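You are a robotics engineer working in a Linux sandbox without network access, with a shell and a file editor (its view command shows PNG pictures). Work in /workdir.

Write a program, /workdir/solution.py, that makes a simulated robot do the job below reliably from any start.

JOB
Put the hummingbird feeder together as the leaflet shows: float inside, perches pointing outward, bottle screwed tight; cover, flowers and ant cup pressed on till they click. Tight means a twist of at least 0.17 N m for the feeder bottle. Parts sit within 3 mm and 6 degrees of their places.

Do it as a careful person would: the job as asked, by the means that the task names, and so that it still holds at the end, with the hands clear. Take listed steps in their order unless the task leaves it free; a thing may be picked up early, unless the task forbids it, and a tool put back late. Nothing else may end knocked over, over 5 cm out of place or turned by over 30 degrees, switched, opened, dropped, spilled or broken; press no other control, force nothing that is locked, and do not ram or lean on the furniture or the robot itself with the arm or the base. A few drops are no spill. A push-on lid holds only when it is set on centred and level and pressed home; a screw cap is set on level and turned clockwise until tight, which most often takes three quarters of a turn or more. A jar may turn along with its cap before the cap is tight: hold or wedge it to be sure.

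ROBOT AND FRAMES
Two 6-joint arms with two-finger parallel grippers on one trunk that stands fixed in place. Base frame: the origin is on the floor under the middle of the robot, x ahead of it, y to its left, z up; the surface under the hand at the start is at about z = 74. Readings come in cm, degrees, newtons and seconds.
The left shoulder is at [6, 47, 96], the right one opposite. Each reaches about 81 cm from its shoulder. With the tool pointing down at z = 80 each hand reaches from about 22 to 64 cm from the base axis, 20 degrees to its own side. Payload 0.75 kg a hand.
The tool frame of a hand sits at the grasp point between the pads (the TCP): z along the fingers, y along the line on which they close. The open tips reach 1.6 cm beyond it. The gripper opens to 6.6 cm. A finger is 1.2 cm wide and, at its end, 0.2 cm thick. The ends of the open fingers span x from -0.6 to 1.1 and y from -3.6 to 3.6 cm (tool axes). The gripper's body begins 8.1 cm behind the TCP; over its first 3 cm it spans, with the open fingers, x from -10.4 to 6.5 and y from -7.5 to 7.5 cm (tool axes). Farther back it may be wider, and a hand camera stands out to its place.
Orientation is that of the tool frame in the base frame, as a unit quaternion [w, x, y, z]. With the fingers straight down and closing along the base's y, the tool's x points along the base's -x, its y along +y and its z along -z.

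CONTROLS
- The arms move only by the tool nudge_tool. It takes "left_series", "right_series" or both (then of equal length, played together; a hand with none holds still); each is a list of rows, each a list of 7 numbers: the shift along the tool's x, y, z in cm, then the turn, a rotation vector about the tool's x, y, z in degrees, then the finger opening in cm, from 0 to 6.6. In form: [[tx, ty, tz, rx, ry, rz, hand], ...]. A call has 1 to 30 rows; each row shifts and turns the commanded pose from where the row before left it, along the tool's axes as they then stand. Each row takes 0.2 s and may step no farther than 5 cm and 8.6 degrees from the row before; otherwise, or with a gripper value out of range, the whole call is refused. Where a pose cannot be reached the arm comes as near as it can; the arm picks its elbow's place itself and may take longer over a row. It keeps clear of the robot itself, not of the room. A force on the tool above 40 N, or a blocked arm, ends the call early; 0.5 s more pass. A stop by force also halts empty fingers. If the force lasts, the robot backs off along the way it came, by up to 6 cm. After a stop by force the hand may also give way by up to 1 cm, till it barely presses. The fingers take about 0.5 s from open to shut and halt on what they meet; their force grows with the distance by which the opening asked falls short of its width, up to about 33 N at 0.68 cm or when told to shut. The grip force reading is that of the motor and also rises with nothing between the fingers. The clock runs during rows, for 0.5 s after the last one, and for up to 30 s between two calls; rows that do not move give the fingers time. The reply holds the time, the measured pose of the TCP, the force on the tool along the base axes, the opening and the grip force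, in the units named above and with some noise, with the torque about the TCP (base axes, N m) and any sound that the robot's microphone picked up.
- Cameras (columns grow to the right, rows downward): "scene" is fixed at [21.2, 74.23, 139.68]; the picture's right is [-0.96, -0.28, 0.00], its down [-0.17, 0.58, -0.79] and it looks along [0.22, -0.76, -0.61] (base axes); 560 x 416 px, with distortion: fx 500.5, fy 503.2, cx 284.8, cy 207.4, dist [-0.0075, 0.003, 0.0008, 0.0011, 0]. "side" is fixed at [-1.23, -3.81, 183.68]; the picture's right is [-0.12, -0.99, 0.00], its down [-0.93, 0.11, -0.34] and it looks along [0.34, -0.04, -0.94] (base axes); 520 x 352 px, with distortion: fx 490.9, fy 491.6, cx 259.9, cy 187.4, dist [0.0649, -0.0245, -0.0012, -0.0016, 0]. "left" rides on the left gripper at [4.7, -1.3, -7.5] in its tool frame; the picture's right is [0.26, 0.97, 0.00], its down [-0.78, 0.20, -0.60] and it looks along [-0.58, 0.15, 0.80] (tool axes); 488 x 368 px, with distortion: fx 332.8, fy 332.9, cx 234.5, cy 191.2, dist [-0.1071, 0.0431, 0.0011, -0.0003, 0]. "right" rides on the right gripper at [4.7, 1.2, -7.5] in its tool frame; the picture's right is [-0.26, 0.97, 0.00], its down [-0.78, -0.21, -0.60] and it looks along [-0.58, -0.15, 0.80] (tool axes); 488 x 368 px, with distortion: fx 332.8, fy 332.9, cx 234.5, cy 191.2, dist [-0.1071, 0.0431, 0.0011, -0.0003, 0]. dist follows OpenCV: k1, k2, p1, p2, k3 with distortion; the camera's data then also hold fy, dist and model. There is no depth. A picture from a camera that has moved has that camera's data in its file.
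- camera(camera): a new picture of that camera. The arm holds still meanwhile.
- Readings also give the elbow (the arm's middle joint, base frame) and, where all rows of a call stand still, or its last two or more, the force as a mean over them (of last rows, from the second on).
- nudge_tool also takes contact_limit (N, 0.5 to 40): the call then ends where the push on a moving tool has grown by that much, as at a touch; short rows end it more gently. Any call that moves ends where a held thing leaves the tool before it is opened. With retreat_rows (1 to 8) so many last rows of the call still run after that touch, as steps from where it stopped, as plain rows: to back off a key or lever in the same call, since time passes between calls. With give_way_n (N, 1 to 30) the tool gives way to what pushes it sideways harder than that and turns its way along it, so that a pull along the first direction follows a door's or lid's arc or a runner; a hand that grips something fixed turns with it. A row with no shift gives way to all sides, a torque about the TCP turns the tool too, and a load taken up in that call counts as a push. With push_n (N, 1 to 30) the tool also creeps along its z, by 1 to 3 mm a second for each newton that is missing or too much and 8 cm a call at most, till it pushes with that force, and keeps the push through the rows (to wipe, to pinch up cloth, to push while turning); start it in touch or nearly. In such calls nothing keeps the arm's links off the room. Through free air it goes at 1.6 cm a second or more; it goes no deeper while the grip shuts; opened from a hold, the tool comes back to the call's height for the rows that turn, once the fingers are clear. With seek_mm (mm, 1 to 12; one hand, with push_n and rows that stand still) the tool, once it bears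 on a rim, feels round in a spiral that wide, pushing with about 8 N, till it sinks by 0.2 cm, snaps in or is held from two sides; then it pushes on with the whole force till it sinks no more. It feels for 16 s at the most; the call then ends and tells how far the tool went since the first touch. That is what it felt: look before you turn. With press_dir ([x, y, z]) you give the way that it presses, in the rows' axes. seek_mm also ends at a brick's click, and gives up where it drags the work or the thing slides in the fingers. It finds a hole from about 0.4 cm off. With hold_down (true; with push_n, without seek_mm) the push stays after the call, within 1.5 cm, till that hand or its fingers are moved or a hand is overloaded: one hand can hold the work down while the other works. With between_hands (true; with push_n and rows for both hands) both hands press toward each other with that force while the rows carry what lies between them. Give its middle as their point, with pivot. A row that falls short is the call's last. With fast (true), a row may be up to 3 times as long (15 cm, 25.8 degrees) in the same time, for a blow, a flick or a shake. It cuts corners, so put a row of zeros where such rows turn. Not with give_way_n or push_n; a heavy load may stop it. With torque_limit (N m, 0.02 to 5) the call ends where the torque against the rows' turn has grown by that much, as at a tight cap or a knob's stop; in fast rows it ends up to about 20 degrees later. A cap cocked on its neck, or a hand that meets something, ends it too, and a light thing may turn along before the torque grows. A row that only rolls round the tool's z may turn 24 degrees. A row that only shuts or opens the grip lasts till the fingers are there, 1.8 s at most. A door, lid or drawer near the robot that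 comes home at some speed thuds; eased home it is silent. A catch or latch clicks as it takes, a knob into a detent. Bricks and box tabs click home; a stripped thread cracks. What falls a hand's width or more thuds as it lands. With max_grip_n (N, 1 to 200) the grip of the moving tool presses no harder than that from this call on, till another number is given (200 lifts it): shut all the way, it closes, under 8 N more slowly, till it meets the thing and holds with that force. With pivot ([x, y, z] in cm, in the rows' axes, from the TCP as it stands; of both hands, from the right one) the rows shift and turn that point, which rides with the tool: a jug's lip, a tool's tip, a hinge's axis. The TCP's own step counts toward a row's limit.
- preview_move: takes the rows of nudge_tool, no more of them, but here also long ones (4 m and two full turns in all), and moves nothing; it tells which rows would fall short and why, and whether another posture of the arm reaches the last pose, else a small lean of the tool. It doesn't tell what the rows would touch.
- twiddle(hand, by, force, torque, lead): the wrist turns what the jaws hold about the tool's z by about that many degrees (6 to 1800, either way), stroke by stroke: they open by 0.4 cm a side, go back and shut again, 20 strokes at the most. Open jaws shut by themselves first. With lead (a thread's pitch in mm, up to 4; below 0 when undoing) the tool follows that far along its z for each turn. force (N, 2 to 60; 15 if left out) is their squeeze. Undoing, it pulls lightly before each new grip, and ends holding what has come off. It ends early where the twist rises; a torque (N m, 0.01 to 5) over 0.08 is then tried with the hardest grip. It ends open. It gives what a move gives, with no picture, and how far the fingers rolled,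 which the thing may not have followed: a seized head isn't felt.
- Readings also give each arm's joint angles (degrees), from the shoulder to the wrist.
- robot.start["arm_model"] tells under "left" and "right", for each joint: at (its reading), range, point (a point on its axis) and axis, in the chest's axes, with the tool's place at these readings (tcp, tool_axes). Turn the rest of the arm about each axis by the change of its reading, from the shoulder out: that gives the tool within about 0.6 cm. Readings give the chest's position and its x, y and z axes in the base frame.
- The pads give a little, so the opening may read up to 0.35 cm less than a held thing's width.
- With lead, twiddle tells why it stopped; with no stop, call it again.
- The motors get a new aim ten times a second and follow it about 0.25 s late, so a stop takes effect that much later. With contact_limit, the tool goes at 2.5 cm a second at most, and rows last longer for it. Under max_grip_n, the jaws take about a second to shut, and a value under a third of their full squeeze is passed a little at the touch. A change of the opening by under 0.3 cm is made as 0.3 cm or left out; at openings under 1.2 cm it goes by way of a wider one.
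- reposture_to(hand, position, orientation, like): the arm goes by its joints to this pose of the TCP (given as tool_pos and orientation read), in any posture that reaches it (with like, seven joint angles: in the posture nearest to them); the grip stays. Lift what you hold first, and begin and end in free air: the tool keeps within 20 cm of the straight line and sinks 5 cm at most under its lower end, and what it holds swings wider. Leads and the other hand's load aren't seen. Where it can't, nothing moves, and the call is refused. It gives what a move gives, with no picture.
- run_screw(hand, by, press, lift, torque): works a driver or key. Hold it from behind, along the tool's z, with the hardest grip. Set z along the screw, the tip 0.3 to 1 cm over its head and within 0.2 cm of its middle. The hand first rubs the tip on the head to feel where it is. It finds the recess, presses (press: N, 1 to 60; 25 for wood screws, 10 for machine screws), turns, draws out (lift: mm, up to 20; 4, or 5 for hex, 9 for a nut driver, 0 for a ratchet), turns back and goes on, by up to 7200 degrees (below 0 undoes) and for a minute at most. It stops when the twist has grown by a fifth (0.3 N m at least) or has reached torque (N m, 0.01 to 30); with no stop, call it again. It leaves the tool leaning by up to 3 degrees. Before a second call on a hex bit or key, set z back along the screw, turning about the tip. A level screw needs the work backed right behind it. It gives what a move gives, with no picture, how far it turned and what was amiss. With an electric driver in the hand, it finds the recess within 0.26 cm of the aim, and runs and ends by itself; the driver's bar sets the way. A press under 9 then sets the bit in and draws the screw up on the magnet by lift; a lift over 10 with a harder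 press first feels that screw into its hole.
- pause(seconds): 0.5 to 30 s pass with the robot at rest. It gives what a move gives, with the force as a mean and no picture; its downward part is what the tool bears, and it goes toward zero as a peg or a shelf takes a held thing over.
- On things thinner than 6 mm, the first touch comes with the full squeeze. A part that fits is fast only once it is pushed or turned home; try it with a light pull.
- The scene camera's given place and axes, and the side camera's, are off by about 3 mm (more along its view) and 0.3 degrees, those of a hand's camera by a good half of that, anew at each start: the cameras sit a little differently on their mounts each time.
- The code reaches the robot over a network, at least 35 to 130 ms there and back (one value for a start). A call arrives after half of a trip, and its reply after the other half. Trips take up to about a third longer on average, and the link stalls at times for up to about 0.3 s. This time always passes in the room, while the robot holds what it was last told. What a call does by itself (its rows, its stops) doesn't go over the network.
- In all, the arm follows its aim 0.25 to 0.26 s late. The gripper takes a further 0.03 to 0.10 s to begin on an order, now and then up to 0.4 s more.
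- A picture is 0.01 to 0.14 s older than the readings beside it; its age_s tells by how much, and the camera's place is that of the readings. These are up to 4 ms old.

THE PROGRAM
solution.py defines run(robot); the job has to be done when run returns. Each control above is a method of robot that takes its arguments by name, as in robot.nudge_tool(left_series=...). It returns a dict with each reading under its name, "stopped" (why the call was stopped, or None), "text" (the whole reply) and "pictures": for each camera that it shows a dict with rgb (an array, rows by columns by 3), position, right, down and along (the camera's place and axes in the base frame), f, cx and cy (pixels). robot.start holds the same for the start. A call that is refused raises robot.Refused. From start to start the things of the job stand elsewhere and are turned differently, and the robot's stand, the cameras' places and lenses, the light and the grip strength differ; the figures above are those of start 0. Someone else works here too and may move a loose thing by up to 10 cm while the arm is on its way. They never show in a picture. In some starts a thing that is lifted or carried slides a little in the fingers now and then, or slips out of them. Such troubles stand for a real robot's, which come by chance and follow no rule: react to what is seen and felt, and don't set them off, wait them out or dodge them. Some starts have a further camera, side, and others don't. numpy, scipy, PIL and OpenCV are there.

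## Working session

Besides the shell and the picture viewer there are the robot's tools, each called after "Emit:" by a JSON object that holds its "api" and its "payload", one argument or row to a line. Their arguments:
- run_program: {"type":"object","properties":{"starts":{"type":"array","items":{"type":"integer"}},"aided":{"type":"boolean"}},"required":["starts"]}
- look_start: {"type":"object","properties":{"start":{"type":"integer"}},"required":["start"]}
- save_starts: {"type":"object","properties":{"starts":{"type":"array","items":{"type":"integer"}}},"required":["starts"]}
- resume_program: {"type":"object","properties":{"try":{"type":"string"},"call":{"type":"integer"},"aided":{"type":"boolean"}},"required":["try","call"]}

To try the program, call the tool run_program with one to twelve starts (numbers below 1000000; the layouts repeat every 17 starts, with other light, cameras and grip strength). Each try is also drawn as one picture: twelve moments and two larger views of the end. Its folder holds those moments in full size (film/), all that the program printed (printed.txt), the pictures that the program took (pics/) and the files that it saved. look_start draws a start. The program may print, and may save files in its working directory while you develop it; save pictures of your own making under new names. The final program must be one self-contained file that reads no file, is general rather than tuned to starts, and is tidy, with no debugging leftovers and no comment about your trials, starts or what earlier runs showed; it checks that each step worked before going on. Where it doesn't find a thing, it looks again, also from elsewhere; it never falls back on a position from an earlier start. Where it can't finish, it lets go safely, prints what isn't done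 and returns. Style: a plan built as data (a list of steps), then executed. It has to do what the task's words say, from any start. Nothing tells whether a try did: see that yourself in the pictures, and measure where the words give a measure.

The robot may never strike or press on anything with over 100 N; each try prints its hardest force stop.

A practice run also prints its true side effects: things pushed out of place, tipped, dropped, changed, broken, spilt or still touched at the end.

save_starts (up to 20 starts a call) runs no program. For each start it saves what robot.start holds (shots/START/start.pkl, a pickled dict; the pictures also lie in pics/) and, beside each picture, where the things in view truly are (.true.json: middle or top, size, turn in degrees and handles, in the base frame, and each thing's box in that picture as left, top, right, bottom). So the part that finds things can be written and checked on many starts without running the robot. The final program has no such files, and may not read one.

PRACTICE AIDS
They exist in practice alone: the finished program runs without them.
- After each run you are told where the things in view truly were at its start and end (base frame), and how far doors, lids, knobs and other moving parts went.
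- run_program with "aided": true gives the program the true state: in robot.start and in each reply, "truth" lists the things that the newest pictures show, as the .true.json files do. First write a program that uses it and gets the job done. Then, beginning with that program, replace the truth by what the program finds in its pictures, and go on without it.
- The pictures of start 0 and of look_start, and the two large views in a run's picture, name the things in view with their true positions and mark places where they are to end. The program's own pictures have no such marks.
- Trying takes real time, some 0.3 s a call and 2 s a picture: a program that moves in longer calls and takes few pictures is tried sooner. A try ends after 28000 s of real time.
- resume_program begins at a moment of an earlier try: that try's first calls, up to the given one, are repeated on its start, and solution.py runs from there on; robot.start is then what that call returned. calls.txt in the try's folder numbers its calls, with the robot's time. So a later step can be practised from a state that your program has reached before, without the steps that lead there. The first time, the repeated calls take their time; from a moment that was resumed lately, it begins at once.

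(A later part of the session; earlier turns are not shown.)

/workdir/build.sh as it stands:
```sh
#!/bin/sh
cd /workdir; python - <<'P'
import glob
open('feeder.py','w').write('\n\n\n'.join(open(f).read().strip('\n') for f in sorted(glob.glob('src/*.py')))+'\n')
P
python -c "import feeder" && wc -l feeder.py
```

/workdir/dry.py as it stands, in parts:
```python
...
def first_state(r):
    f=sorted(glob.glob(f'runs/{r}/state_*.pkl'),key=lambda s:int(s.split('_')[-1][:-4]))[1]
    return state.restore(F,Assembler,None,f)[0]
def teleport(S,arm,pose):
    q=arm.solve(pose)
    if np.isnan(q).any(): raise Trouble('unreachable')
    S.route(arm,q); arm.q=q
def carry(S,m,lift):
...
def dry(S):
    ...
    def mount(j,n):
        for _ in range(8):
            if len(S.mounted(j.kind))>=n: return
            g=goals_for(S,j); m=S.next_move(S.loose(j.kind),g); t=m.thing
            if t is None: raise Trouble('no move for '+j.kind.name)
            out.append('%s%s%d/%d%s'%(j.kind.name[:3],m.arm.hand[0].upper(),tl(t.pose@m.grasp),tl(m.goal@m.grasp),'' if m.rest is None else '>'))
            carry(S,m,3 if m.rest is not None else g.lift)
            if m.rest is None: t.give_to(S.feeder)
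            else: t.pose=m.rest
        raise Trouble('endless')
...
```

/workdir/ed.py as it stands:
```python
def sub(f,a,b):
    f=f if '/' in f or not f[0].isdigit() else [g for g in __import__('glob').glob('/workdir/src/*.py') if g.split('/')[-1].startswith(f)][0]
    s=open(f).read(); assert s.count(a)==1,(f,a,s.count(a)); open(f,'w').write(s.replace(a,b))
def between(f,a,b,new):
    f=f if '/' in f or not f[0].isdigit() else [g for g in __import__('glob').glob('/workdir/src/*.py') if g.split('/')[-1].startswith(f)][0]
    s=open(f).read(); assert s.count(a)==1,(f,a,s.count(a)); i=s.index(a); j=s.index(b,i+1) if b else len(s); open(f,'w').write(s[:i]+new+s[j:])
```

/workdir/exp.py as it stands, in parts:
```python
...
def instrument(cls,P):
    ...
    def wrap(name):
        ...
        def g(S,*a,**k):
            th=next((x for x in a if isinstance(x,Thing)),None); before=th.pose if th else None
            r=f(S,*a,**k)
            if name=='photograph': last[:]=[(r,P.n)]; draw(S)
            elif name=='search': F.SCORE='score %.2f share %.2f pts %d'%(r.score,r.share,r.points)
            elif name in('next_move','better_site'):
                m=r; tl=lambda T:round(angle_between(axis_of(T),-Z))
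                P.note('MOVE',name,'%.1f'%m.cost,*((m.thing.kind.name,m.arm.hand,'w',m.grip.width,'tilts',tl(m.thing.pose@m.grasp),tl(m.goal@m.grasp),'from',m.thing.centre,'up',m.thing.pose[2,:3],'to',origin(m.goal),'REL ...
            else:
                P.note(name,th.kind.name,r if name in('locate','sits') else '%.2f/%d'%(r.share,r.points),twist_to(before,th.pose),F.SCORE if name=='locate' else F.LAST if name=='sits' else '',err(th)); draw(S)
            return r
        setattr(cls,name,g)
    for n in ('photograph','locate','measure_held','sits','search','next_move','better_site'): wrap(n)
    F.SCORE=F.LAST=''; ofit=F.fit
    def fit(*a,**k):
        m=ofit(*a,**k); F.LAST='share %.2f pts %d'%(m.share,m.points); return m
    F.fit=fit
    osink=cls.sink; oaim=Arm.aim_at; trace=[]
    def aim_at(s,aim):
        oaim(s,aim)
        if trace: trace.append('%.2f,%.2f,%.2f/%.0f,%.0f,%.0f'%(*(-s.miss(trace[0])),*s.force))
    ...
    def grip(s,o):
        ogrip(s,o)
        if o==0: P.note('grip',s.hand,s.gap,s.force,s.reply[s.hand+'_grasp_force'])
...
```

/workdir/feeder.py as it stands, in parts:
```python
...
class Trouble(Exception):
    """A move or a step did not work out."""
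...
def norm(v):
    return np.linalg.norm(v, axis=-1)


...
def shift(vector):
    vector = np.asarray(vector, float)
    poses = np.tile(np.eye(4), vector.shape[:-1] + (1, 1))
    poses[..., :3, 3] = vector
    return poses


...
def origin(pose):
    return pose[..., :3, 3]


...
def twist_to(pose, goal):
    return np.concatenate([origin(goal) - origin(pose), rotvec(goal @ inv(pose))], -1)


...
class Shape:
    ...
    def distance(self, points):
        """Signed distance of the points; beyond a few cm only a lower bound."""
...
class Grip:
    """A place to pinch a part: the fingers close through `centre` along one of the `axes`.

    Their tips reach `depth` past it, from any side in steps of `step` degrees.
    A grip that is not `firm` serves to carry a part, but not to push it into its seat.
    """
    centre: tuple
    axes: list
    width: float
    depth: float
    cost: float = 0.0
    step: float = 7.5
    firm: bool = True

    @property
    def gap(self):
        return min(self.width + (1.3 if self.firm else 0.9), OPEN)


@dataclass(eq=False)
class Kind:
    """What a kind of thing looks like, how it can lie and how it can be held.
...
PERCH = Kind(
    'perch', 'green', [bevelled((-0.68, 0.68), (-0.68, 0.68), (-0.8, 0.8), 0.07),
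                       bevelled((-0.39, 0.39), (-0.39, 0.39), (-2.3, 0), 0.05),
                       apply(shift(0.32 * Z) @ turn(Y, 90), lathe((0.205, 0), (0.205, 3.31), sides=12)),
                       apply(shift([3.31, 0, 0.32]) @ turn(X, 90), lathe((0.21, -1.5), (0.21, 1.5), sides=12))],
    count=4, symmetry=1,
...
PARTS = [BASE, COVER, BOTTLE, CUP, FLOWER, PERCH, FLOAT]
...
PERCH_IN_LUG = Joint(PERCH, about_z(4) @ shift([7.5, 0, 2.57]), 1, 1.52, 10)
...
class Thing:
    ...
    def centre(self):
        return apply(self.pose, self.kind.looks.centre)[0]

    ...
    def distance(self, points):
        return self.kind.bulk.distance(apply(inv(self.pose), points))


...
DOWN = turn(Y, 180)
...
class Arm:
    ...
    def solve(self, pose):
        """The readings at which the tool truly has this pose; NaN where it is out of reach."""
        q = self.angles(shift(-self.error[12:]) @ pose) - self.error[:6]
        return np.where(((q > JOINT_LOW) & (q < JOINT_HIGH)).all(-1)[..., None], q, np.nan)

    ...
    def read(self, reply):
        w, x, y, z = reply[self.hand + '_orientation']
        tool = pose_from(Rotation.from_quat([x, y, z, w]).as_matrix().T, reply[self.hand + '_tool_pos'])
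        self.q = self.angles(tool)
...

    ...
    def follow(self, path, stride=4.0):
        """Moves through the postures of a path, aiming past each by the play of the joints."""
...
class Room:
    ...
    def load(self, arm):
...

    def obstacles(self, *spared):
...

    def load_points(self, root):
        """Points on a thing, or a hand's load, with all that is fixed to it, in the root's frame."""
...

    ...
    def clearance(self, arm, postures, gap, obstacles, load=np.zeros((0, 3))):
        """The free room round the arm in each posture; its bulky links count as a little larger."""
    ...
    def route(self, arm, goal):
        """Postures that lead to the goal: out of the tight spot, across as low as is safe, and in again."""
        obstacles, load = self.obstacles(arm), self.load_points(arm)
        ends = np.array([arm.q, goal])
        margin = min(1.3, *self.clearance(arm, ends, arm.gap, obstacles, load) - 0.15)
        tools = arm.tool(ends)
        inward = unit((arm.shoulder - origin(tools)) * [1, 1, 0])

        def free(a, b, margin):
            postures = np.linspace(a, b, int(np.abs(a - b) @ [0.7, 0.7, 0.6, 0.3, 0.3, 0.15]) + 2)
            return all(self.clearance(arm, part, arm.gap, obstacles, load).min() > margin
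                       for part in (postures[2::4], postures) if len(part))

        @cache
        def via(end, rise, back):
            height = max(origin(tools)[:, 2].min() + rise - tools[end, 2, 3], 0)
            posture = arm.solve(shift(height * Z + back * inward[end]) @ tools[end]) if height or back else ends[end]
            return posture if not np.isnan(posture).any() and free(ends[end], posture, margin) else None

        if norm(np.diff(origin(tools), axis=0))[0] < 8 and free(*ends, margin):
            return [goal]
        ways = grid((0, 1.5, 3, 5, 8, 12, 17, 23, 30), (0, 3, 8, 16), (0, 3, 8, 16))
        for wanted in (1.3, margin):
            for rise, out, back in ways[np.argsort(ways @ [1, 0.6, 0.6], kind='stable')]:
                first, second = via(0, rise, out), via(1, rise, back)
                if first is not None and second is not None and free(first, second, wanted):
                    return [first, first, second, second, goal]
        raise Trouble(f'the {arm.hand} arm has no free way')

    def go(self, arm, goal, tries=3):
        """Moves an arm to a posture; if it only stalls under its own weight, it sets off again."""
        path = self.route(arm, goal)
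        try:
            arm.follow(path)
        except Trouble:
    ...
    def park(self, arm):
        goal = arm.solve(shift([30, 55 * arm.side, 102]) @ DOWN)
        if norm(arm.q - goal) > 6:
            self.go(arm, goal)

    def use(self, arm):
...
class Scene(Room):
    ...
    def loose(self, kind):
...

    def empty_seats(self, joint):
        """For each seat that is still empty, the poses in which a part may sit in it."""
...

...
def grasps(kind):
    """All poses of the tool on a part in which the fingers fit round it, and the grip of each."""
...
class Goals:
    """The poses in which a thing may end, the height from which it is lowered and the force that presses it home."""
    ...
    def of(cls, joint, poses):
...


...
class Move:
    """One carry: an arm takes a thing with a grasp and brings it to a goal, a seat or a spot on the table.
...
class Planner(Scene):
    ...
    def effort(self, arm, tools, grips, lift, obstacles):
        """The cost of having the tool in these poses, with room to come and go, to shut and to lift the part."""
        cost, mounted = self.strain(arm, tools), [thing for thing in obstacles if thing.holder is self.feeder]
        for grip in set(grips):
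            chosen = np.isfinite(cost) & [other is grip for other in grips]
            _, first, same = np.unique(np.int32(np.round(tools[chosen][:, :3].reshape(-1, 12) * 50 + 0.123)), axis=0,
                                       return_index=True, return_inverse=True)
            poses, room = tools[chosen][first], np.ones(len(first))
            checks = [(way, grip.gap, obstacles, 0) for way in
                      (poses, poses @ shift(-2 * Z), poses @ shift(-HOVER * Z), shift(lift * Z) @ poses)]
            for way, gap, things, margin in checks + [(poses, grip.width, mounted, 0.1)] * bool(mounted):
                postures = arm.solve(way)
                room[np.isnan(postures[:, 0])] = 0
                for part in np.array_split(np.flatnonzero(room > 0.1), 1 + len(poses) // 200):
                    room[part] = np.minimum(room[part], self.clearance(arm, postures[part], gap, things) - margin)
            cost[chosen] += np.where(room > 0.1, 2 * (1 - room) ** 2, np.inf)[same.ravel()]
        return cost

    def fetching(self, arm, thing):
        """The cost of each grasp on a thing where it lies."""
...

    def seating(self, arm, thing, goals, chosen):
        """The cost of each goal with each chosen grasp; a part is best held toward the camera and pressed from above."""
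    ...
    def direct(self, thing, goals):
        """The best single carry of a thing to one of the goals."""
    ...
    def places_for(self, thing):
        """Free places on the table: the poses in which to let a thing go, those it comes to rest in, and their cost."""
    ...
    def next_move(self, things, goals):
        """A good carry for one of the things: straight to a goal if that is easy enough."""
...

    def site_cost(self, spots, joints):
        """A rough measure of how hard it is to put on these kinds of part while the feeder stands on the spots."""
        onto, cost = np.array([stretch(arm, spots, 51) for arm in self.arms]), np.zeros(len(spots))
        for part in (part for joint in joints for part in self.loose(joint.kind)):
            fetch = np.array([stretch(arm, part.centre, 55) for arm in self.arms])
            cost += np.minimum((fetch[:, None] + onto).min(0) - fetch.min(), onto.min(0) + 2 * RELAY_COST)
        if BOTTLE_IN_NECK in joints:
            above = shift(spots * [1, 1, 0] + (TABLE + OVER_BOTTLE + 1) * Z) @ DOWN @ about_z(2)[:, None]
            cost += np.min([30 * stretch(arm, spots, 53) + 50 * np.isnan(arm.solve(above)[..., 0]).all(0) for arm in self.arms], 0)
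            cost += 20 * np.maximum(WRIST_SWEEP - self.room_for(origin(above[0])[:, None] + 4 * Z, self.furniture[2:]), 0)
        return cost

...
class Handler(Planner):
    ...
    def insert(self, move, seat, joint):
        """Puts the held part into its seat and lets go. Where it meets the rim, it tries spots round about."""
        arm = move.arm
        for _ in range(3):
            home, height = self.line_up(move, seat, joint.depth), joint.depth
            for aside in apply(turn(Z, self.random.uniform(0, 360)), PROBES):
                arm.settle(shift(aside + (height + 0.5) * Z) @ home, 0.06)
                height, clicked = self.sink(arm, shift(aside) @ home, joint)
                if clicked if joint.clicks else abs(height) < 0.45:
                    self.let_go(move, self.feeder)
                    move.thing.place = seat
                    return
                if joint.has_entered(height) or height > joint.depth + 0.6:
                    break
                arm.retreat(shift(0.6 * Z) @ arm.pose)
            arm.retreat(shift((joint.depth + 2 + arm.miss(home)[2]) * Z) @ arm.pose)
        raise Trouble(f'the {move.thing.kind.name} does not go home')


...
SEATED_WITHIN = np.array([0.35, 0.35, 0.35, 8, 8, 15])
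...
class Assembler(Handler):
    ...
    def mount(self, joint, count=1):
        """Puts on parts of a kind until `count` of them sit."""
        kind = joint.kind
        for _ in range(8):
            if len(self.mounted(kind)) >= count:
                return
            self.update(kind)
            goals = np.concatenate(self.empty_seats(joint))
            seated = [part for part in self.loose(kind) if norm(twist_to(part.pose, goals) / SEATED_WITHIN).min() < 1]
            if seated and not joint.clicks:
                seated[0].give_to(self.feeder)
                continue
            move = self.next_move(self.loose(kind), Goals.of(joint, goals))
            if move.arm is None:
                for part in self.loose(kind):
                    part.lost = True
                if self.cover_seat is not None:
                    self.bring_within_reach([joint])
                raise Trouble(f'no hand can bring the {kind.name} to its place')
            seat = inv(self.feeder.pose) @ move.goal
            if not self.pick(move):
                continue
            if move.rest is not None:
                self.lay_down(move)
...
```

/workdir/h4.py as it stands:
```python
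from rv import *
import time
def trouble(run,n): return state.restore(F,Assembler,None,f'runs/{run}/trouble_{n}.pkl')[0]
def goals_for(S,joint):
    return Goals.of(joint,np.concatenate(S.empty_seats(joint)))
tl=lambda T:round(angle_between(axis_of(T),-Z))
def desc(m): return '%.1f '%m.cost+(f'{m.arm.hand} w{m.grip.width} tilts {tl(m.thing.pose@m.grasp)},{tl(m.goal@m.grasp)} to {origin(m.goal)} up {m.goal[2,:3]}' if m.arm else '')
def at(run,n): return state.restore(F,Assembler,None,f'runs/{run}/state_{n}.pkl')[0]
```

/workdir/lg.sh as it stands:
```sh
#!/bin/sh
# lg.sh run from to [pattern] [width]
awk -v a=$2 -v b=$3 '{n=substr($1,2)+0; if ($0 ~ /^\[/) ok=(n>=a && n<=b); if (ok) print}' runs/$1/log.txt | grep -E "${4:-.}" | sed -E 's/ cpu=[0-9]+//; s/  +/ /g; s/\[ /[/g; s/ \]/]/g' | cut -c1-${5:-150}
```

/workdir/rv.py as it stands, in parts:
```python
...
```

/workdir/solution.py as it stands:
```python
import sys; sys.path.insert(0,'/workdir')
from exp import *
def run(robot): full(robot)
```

```bash
cd /workdir && grep -A6 -h "MOVE next_move.*bottle.*RELAY" runs/0[23]*/log.txt | grep -E "MOVE|locate bottle" | sed -E 's/ cpu=[0-9]+//; s/  +/ /g' | cut -c1-190 | head -30; echo; ./lg.sh 033_start52 380 440 "STEP|MOVE|PRINT|locate|measure|sits|grip" 170; ./lg.sh 033_start40 95 150 "STEP|MOVE|PRINT|locate|measure|sits|grip|send" 250
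```

```text
[413 t=508] MOVE next_move 11.7 bottle right w 5.2 tilts 7 8 from [46.43 -4.24 76.6 ] up [-1. -0. -0.] to [ 52. -33.83 76.6 ] RELAY
[415 t=520] locate bottle True [-0.08 0. 0.21 -0.42 1.06 -0.26] score 0.77 share 0.62 pts 206 ERR [-0.5 0.2 0.1] tilt 91/90
[418 t=522] locate bottle True [-0.06 0.02 0.18 -0.49 0.45 -0.34] score 0.76 share 0.57 pts 367 ERR [-0.6 0.2 0.2] tilt 92/90
[430 t=538] locate bottle True [ 0.13 0.39 0.13 -0.19 -0.09 0.1 ] score 0.79 share 0.65 pts 168 ERR [-0.5 0. 0.1] tilt 90/90
[487 t=647] MOVE next_move 18.0 bottle right w 5.2 tilts 45 45 from [58.42 -9.18 80.96] up [0.01 0.01 1. ] to [46.4 11.87 76.6 ] RELAY
[490 t=668] locate bottle True [ 0. -0.06 0.05 -0.38 0.12 0.03] score 0.79 share 0.66 pts 232 ERR [ 0. -0.1 0.2] tilt 0/0
[493 t=670] locate bottle True [ 0.05 0. -0.03 0.04 -0.15 0.17] score 0.78 share 0.62 pts 484 ERR [ 0.1 -0.1 0.1] tilt 1/0
[508 t=699] locate bottle True [-0.01 0.33 -0.01 -0.17 0.49 -0.69] score 0.89 share 0.83 pts 215 ERR [ 0.1 -0. 0. ] tilt 89/90
[492 t=624] MOVE next_move 11.4 bottle left w 5.2 tilts 0 0 from [25.97 23.27 76.6 ] up [-1. -0. -0.] to [26.57 16.4 76.6 ] RELAY
[495 t=641] locate bottle True [ 0.02 0.02 0.17 -0.89 0.04 0.04] score 0.85 share 0.72 pts 204 ERR [-0. 0. 0.1] tilt 91/90
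[498 t=643] locate bottle True [ 0.01 -0.07 0.12 -0.1 0.13 0. ] score 0.80 share 0.62 pts 347 ERR [ 0. -0. 0.2] tilt 91/90
[510 t=661] locate bottle True [-0.34 -0.29 0.08 0.04 -0.14 -0.22] score 0.81 share 0.66 pts 193 ERR [-0.1 -0. 0.1] tilt 90/90
[502 t=646] MOVE next_move 12.6 bottle right w 5.2 tilts 0 0 from [ 28.07 -33.02 76.57] up [-1. 0. -0.] to [ 58. -23.43 76.6 ] RELAY
[504 t=656] locate bottle True [-0.03 0.05 0.2 1.01 -0.7 -0.09] score 0.88 share 0.80 pts 275 ERR [0.5 0.3 0. ] tilt 91/90
[507 t=658] locate bottle True [ 0.02 0.02 0.07 0.2 0.06 -0.1 ] score 0.87 share 0.76 pts 509 ERR [0.5 0.3 0.1] tilt 91/90
[520 t=679] locate bottle True [-0.39 -0.12 0.1 -0.41 -1.16 0.26] score 0.82 share 0.71 pts 185 ERR [ 0.4 0.4 -0. ] tilt 91/90
[646 t=776] MOVE next_move 11.7 bottle right w 5.2 tilts 7 8 from [46.52 -4.22 76.59] up [-1. 0. -0.] to [ 42.57 -24.4 76.6 ] RELAY
[648 t=789] locate bottle True [-0.14 -0.01 0.12 -0.19 -0.18 -0.1 ] score 0.71 share 0.50 pts 183 ERR [-0.5 0.2 0.1] tilt 90/90
[651 t=791] locate bottle True [-0.03 0.01 0.05 0.33 0.4 -0.2 ] score 0.73 share 0.51 pts 348 ERR [-0.5 0.2 0.1] tilt 90/90
[663 t=806] locate bottle True [0.6 0.16 0.27 0.38 0.45 0.45] score 0.80 share 0.66 pts 196 ERR [-0.4 0.2 0.2] tilt 91/90

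[381 t=554] locate perch True [-0.02 -0.04 0.02 -1.3 1.15 -1.21] score 0.90 share 0.89 pts 273 ERR [0.3 -0.1 0.] tilt 39/38
[383 t=556] grip right 1.3 [-1. -2.2 0.1] 30.0
[385 t=558] measure_held perch 0.98/169 [0.06 0.04 0.05 0.72 0.27 -0.88] ERR [0.3 0. -0.] tilt 38/37
[387 t=562] measure_held perch 0.92/158 [-0.07 0.03 -0.05 0.21 -0.16 0.67] ERR [0.5 0.1 0.1] tilt 3/3
[387 t=562] locate feeder True [0.04 0.02 0.04 -0.24 0.15 0.26] score 0.92 share 0.91 pts 175 ERR [0.5 0.1 0.1] tilt 0/0
[390 t=565] measure_held perch 0.94/167 [-0.04 -0.01 -0.05 -0.04 -0.21 0.17] ERR [0.5 0.1 0.] tilt 0/1
[390 t=565] locate feeder False [0. 0. -0.06 -0.02 0.01 0.] score 1.00 share 1.00 pts 14 ERR [0.5 0.1 0.] tilt 0/0
[407 t=583] locate feeder True [0.04 -0.05 -0.03 -0.13 -0.32 -0.71] score 0.83 share 0.69 pts 99 ERR [0.4 0.1 -0.] tilt 0/0
[407 t=583] sits perch True [0. 0. 0. -0. 0. 0.] share 0.97 pts 120 ERR [0.5 0.1 -0.1] tilt 0/0
[407 t=583] STEP 12 set perch 4 in, pointing outward
[407 t=583] MOVE next_move 5.8 perch right w 1.3 tilts 18 20 from [39.6 -3.31 74.56] up [-0.61 -0. 0.79] to [55.63 -38.06 76.58] 
[409 t=588] locate perch True [-0.03 -0.02 -0.06 -0.84 0.83 -1.12] score 0.88 share 0.89 pts 136 ERR [0.3 0. 0.] tilt 38/38
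[409 t=588] PRINT the right arm cannot reach that far
[409 t=588] MOVE next_move 7.9 perch left w 1.3 tilts 13 13 from [39.56 -3.35 74.5] up [-0.62 0.02 0.78] to [35.81 10.48 76.03] RELAY
[412 t=601] locate perch True [0.06 0.07 -0.1 0.94 -0.57 0.87] score 0.87 share 0.85 pts 134 ERR [0.3 0.1 -0.1] tilt 38/38
[415 t=603] locate perch True [-0.02 0.01 0.01 0.3 -1.05 0.66] score 0.89 share 0.88 pts 284 ERR [0.3 0.1 -0.1] tilt 38/38
[418 t=607] grip left 1.3 [1.8 -2.6 2.4] 29.6
[420 t=608] measure_held perch 0.99/165 [0.04 -0.01 0.05 0.11 -0.29 0.32] ERR [0.3 0.1 -0.1] tilt 37/38
[422 t=614] measure_held perch 0.99/169 [0.03 0.03 0.01 0.52 0.2 0.1] ERR [0.2 -0. -0.] tilt 38/37
[430 t=623] locate perch True [0.07 -0.03 0. 0.59 0. -0.32] score 0.93 share 0.97 pts 131 ERR [0.3 0. 0.1] tilt 38/38
[432 t=625] locate perch True [-0. 0.06 -0.12 -0.18 -0.07 -0.12] score 0.94 share 0.97 pts 254 ERR [0.3 0.1 -0.] tilt 38/38
[432 t=625] MOVE next_move 3.2 perch right w 1.3 tilts 28 10 from [35.88 9.86 74.45] up [-0.62 0. 0.79] to [55.63 -38.06 76.58] 
[435 t=637] locate perch True [-0.04 0.05 0.02 -0.63 -0.1 -0.09] score 0.91 share 0.90 pts 137 ERR [0.2 0.1 -0.] tilt 38/38
[438 t=640] locate perch True [0.02 -0.02 0.05 0.01 0.37 -0.03] score 0.92 share 0.91 pts 278 ERR [0.3 0.1 0.] tilt 38/38
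[440 t=642] grip right 1.3 [-1. -0.7 0.] 30.0
[102 t=160] locate base True [0.01 -0.08 0. -0.06 0.07 -0.02] score 0.92 share 0.90 pts 298 ERR [0.7 -0.2 -0.1] tilt 0/0
[102 t=160] sits float True [0. 0. 0. -0. -0. 0.] share 0.89 pts 126 ERR [0.8 -0.2 -0.1] tilt 0/0
[102 t=160] STEP 2 press the cover on
[102 t=160] MOVE next_move 0.7 cover left w 3.9 tilts 7 7 from [35.64 36.65 75.56] up [0.01 -0. 1.] to [36.14 -2.82 75.93] 
[104 t=166] locate cover True [-0.02 0.06 0.07 0.24 0.32 0.03] score 0.98 share 0.99 pts 264 ERR [0.9 -0.1 0.1] tilt 0/0
[107 t=168] locate cover True [0. -0. -0. 0.05 -0.09 1.02] score 0.93 share 0.88 pts 433 ERR [0.9 -0.1 0.1] tilt 0/0
[109 t=171] grip left 3.81 [-2.3 0.7 6.2] 33.0
[110 t=172] send left 4 {} gap 0.0 F [0.7, 0.7, -2.2] T [-0.05, -0.01, -0.01] {'stopped': 'stopped in row 4 (left hand): the held thing left the tool; the commanded pose is now the measured one'}
[110 t=172] PRINT the left arm was stopped: stopped in row 4 (left hand): the held thing left the tool; the commanded pose is now the measured one
[111 t=173] grip left 0.0 [-0.3 -0.7 0.1] 26.4
[114 t=176] locate cover True [-0.16 0.28 0.13 -0.02 0.11 -0.01] score 0.99 share 1.00 pts 291 ERR [1. -0.1 0.2] tilt 0/0
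[114 t=176] MOVE next_move 0.8 cover left w 3.9 tilts 7 7 from [35.59 36.72 75.66] up [0. 0. 1.] to [36.14 -2.82 75.93] 
[116 t=179] locate cover True [-0.05 -0.01 -0.01 -0.09 0.05 0.13] score 0.99 share 1.00 pts 272 ERR [0.9 -0.1 0.1] tilt 0/0
[119 t=181] locate cover True [-0. -0.01 -0.02 -0.27 0.09 1.86] score 0.89 share 0.79 pts 391 ERR [0.9 -0.1 0.1] tilt 0/0
[121 t=184] grip left 3.81 [-0.9 0.6 3.3] 32.9
[123 t=185] measure_held cover 0.83/176 [-0.09 0.04 0.01 0.45 0.05 -1.79] ERR [0.9 -0.1 0.1] tilt 1/0
[125 t=188] measure_held cover 0.79/121 [0. -0.01 -0.01 -0.15 -0.08 -0.13] ERR [0.8 -0.1 0.] tilt 18/18
[125 t=188] locate base True [0.05 0.05 0.03 -0.02 -0.04 -0.15] score 0.85 share 0.84 pts 115 ERR [0.8 -0.2 -0.1] tilt 0/0
[128 t=191] measure_held cover 1.00/136 [-0.01 0.01 -0.03 0. -0.13 -0.04] ERR [0.8 -0.2 0.] tilt 0/0
[128 t=191] locate base False [0. 0. 0.06 -0.02 0.02 -0.] score 0.99 share 1.00 pts 15 ERR [0.8 -0.2 0.] tilt 0/0
```

```bash
cd /workdir && cp -r src scratch/src_ctx9a && cat > c1.py <<'E'
from ed import *
sub('70',"[(poses, grip.width, mounted, 0.1)]","[(poses, grip.width, mounted, 0.24)]")
sub('70','''    def site_cost(self, spots, joints):''','''    def clearing(self, things, goals):
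        """The carry that lays aside another loose part, if that keeps the hands from these things or their goals."""
        def gap(other):
            return min(other.distance(thing.centre[None])[0] for thing in (*things, self.feeder))

        for other in sorted((part for kind in PARTS[1:] for part in self.loose(kind) if part not in things), key=gap)[:4]:
            self.things.remove(other)
            freed = self.next_move(things, goals).arm
            self.things.append(other)
            if freed:
                _, resting, cost = self.places_for(other)
                move = self.direct(other, Goals(resting[cost < cost.min() + 1], 3))
                move.rest = move.goal
                return move
        return Move(np.inf)

    def site_cost(self, spots, joints):''')
sub('90','''            goals = np.concatenate(self.empty_seats(joint))
            seated = [part for part in self.loose(kind) if norm(twist_to(part.pose, goals) / SEATED_WITHIN).min() < 1]
''','''            parts, goals = self.loose(kind), Goals.of(joint, np.concatenate(self.empty_seats(joint)))
            seated = [part for part in parts if norm(twist_to(part.pose, goals.poses) / SEATED_WITHIN).min() < 1]
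''')
sub('90','''            move = self.next_move(self.loose(kind), Goals.of(joint, goals))
            if move.arm is None:
                for part in self.loose(kind):
''','''            move = self.next_move(parts, goals)
            if move.arm is None:
                move = self.clearing(parts, goals)
            if move.arm is None:
                for part in parts:
''')
sub('80',"if clicked if joint.clicks else abs(height) < 0.45:","if clicked if joint.clicks else -0.45 < height < 0.43 * joint.depth:")
sub('dry','x','x') if 0 else None
E
python c1.py && ./build.sh && sed -i 's/m=S.next_move(S.loose(j.kind),g); t=m.thing/m=S.next_move(S.loose(j.kind),g); m=m if m.arm else S.clearing(S.loose(j.kind),g); t=m.thing/; s/j.kind.name\[:3\],m.arm/t.kind.name[:3],m.arm/' dry.py && sed -i "s/elif name in('next_move','better_site'):/elif name in('next_move','better_site','clearing'):/; s/'next_move','better_site'): wrap(n)/'next_move','better_site','clearing'): wrap(n)/" exp.py && cat > c1.py <<'E'
from h4 import *
for n in (468,480):
    S=trouble('033_start45',n); t0=time.time()
    print(desc(S.clearing(S.loose(PERCH),goals_for(S,PERCH_IN_LUG))),time.time()-t0)
E
python c1.py; ls runs | grep -E "^03[03]" | tr '\n' ' '
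```

```text
2081 feeder.py
inf  1.3613691329956055
inf  0.8687586784362793
030_start31 030_start34 030_start35 030_start36 030_start37 030_start39 030_start41 030_start42 030_start46 033_start32 033_start33 033_start38 033_start40 033_start43 033_start44 033_start45 033_start47 033_start52 033_start54 
```

```bash
cd /workdir && cat > c1.py <<'E'
from h4 import *
for S in (at('033_start45',463),trouble('033_start45',468)):
    ps=S.loose(PERCH); G=goals_for(S,PERCH_IN_LUG); b=S.loose(BOTTLE)[0]
    print(desc(S.next_move(ps,G)))
    S.things.remove(b); print('without',desc(S.next_move(ps,G))); 
    firm=np.flatnonzero([g.firm for g in grasps(PERCH)[1]])
    print(np.sort(S.fetching(S.arms[1],ps[0]))[:5],np.sort(S.seating(S.arms[1],ps[0],G,firm).ravel())[:4])
    S.things.append(b)
    _,r,c=S.places_for(b); print(c[::12],origin(r[::12]))
    print(desc(S.direct(b,Goals(r[c<c.min()+1],3))))
E
python c1.py
```

```text
inf 
without inf 
[4.3  4.3  4.91 5.35 5.37] [inf inf inf inf]
[0.3  0.45 0.49 0.36 0.44] [[30.32 -2.38 76.6 ]
 [30.32  9.62 76.6 ]
 [24.32 -2.38 76.6 ]
 [24.32 -0.38 76.6 ]
 [24.32  5.62 76.6 ]]
5.7 right w5.2 tilts 53,38 to [37.22 16.52 76.6 ] up [-1.  0.  0.]
inf 
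without inf 
[2.66 3.22 4.15 4.33 5.27] [inf inf inf inf]
[0.3  0.45 0.49 0.36 0.44] [[30.32 -2.38 76.6 ]
 [30.32  9.62 76.6 ]
 [24.32 -2.38 76.6 ]
 [24.32 -0.38 76.6 ]
 [24.32  5.62 76.6 ]]
5.7 right w5.2 tilts 53,38 to [37.22 16.52 76.6 ] up [-1.  0.  0.]
```

```bash
cd /workdir && (python dry.py 033_start45 030_start31 030_start34 030_start35 030_start36 030_start37 030_start39 030_start41 030_start42 > a.txt 2>&1 &  python dry.py 030_start46 033_start32 033_start33 033_start38 033_start40 033_start43 033_start44 033_start47 033_start52 > b.txt 2>&1; wait); cat a.txt b.txt
```

```text
033_start45 base 39,2 floL0/0 covL7/7 floL0/0 floL0/0 floL0/0 floL7/7 [-7 L 0/0 ->32,3] perR28/10 perR28/10 perR23/15 botR53/38> perR38/10> perR18/20 botR45/45 screw52 antR0/0 55s
030_start31 base 38,4 floL0/0 covL0/0 floL7/7 floL7/7 floL7/7 floL7/7 perR28/10 perR33/5 perR2/2> perL23/15 perR2/2> perL23/15 botR22/22 screw53 antR15/15 34s
030_start34 base 46,-6 floL28/45> floR8/8 covL22/23 [-9 L 30/30 ->40,23] floL7/7 floL7/8 floL8/8 floL7/8 [-23 L 23/23 ->44,-8] perR23/15 perR28/10 perR23/15 perL48/10 botR22/23 screw55 antR0/0 38s
030_start35 base 44,11 floL0/0 covL7/7 floL7/7 floL7/7 floL7/7 floL7/7 [-17 R 38/37 ->47,-38] perR23/15 perR18/20 perR28/10 perL13/13> perR28/10 botR30/60 screw42 antR0/0 36s
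030_start36 base 39,5 floL0/0 covL7/7 [-11 R 15/15 ->32,-0] floL7/8 floL7/8 floL7/8 floL7/8 perR23/15 perR18/20 perR2/2> perR28/10 perR2/2> perR28/10 botR45/45 screw53 antR0/0 33s
030_start37 base 28,12 floL7/7 covL7/7 floL0/0 floL7/7 floL7/7 floL0/0 [-42 L 0/0 ->32,10] perR33/5 perR3/25> perL23/15 perR8/30> perL28/10 perR15/32> perL23/15 botR22/22 screw46 antR15/15 45s
030_start39 base 53,8 floL15/15 covL15/15 [-18 L 15/15 ->54,55] floL7/8 floL7/8 floL8/8 floL7/7 perL23/15 perR2/2> perL28/10 perR2/2> perL28/10 perR38/42> perL28/10 botR45/45> botL38/53 screw49 antR0/0> antL0/0 49s
030_start41 base 46,9 floL0/0 covL7/7 floL7/7 floL7/7 floL7/8 floL7/8 [-15 R 30/30 ->54,-44] perR28/10 perR33/5 perL2/2> perR23/15 perL35/30> perR28/10 botR38/53 screw48 antR0/0 31s
030_start42 base 41,2 floL0/0 covL7/7 [-13 R 15/15 ->35,2] floL7/8 floL7/7 floL8/8 floL37/45> floL45/23 perR28/10 perR33/5 perL15/15> perL28/10 perR30/38> perR30/46> perR23/15 botR45/45 screw54 antR0/0 38s
030_start46 base 50,1 floL22/22 covL22/22 [-24 L 22/23 ->39,8] floL7/8 floL7/7 floL7/7 floL7/8 perL23/15 perR2/2> perL28/10 perR2/2> perL28/10 perR52/30> perL28/10 botR37/53 screw51 antR21/30> antL23/23> antL0/0 42s
033_start32 base 40,10 floL0/0 covL7/7 floL7/7 floL8/7 floL0/0 floL7/7 [-8 R 23/23 ->47,-35] perR33/5 perR12/12> perR28/10 perL2/2> perR28/10 perR17/17> perL43/44> perR23/15 botL0/0> botR38/53 screw43 antR0/0 54s
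033_start33 base 30,14 floL7/7 covL7/7 floL0/0 floL0/0 floL7/7 floL8/7 [-56 R 23/22 ->48,-37] perR33/5 perR28/10 perR12/12> perR23/15 perL43/44> perR23/15 botR0/0> botR45/45 screw43 antR0/0 36s
033_start38 base 44,-4 floL22/22 covL15/15 [-13 R 15/15 ->38,3] floL7/7 floL8/8 floL7/7 floL7/8 [-39 L 8/8 ->37,-3] perR18/20 perR33/5 perL2/2> perR28/10 perR2/2> perR28/10 botR22/23 screw54 antR0/0 47s
033_start40 base 36,-3 floL7/7 covL7/7 floL7/7 floL23/22 floL7/7 floL7/7 perR23/15 perR2/2> perR28/10 perR12/12> perR28/10 perR7/7> perR28/10 botR37/52 screw54 antR8/7 29s
033_start43 base 40,20 floL0/0 covL0/0 floL0/0 floL7/7 floL7/7 floL30/30 perL28/10 perL38/0 perR26/26> perL23/15 perR30/38> perR40/36> perL33/5 botL22/22 screw43 antR7/7> antL0/0 46s
033_start44 base 44,-4 floL22/23 covL15/15 [-12 R 15/15 ->41,-7] floR23/22 floL15/15 floL30/30 floL38/38 perR28/10 perR23/15 perR38/0 perR12/12> perR28/10 botR45/45 screw53 antR38/21> antR0/0 26s
033_start47 base 30,1 floL0/0 covL7/7 floL7/7 floL7/7 floL7/8 floL38/45> floL45/23 [-28 L 0/0 ->30,7] perR38/0 perR33/5 perR2/2> perL28/10 perR15/15> perL28/10 botR7/8> botR45/45 screw47 antR12/12> !!! the right arm has no free way (press the ant cup on) 43s
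033_start52 base 44,11 floL35/38> floL0/0 covL7/7 floL7/7 floL7/7 floL7/7 floL7/7 [-17 R 38/37 ->48,-38] perR28/10 perR28/10 perL13/13> perR28/10 perL8/8> perR23/15 botR30/60 screw43 antR0/0 39s
```

```bash
cd /workdir && cat > c1.py <<'E'
from dry import *
import dry as D
S=first_state('033_start47')
ot=D.teleport
def tp(S,arm,pose):
    try: ot(S,arm,pose)
    except Trouble:
        print('from',arm.hand,arm.q,origin(arm.pose),'to',arm.solve(pose),origin(pose),tl(pose),'load',[t.kind.name for t in S.load(arm)],S.clearance(arm,np.array([arm.q,arm.solve(pose)]),arm.gap,S.obstacles(arm),S.load_points(arm)))
        print([(t.kind.name,*t.centre.round()) for t in S.things if t.kind not in (FLOWER,PERCH)]); raise
D.teleport=tp
print(D.dry(S))
E
python c1.py
```

```text
from right [ 84.64  45.7   63.02 -50.9   71.35 102.36] [26.2   6.6  89.14] to [  20.     46.95   64.47    2.48   56.41 -153.8 ] [ 60.09 -26.68  81.86] 12 load [] [1.18 1.35]
[('feeder', np.float64(30.0), np.float64(7.0), np.float64(77.0)), ('bottle', np.float64(30.0), np.float64(7.0), np.float64(84.0)), ('ant cup', np.float64(61.0), np.float64(-26.0), np.float64(76.0)), ('block', np.float64(43.0), np.float64(29.0), np.float64(75.0)), ('block', np.float64(42.0), np.float64(-16.0), np.float64(75.0)), ('block', np.float64(28.0), np.float64(-23.0), np.float64(75.0))]
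floL0/0 covL7/7 floL7/7 floL7/7 floL7/8 floL38/45> floL45/23 [-28 L 0/0 ->30,7] perR38/0 perR33/5 perR2/2> perL28/10 perR15/15> perL28/10 botR7/8> botR45/45 screw47 antR12/12> !!! the right arm has no free way (press the ant cup on)
```

```bash
cd /workdir && cat > c1.py <<'E'
from ed import *
sub('50','''        raise Trouble(f'the {arm.hand} arm has no free way')

    def go(self, arm, goal, tries=3):
        """Moves an arm to a posture; if it only stalls under its own weight, it sets off again."""
        path = self.route(arm, goal)
        try:
''','''        return []

    def go(self, arm, goal, tries=3):
        """Moves an arm to a posture, if need be by way of its rest; if it only stalls under its own weight, it sets off again."""
        path = self.route(arm, goal)
        if not path and (detour := self.route(arm, arm.rest)):
            arm.follow(detour)
            path = self.route(arm, goal)
        if not path:
            raise Trouble(f'the {arm.hand} arm has no free way')
        try:
''')
sub('50','''        goal = arm.solve(shift([30, 55 * arm.side, 102]) @ DOWN)
        if norm(arm.q - goal) > 6:
            self.go(arm, goal)
''','''        if norm(arm.q - arm.rest) > 6:
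            self.go(arm, arm.rest)
''')
sub('20','''    @property
    def eye(self):''','''    @property
    def rest(self):
        """The posture in which the arm is out of the way."""
        return self.solve(shift([30, 55 * self.side, 102]) @ DOWN)

    @property
    def eye(self):''')
E
python c1.py && ./build.sh && python - <<'E'
import re
s=open('/workdir/dry.py').read()
s=s.replace("    S.route(arm,q); arm.q=q","    if not S.route(arm,q):\n        if not S.route(arm,arm.rest): raise Trouble('no way out')\n        arm.q=arm.rest\n        if not S.route(arm,q): raise Trouble('no way in')\n    arm.q=q")
open('/workdir/dry.py','w').write(s)
E
python dry.py 033_start47; cp feeder.py solution.py
```

```text
2090 feeder.py
033_start47 base 30,1 floL0/0 covL7/7 floL7/7 floL7/7 floL7/8 floL38/45> floL45/23 [-28 L 0/0 ->30,7] perR38/0 perR33/5 perR2/2> perL28/10 perR15/15> perL28/10 botR7/8> botR45/45 screw47 antR12/12> antR51/45> antR8/8 53s
```

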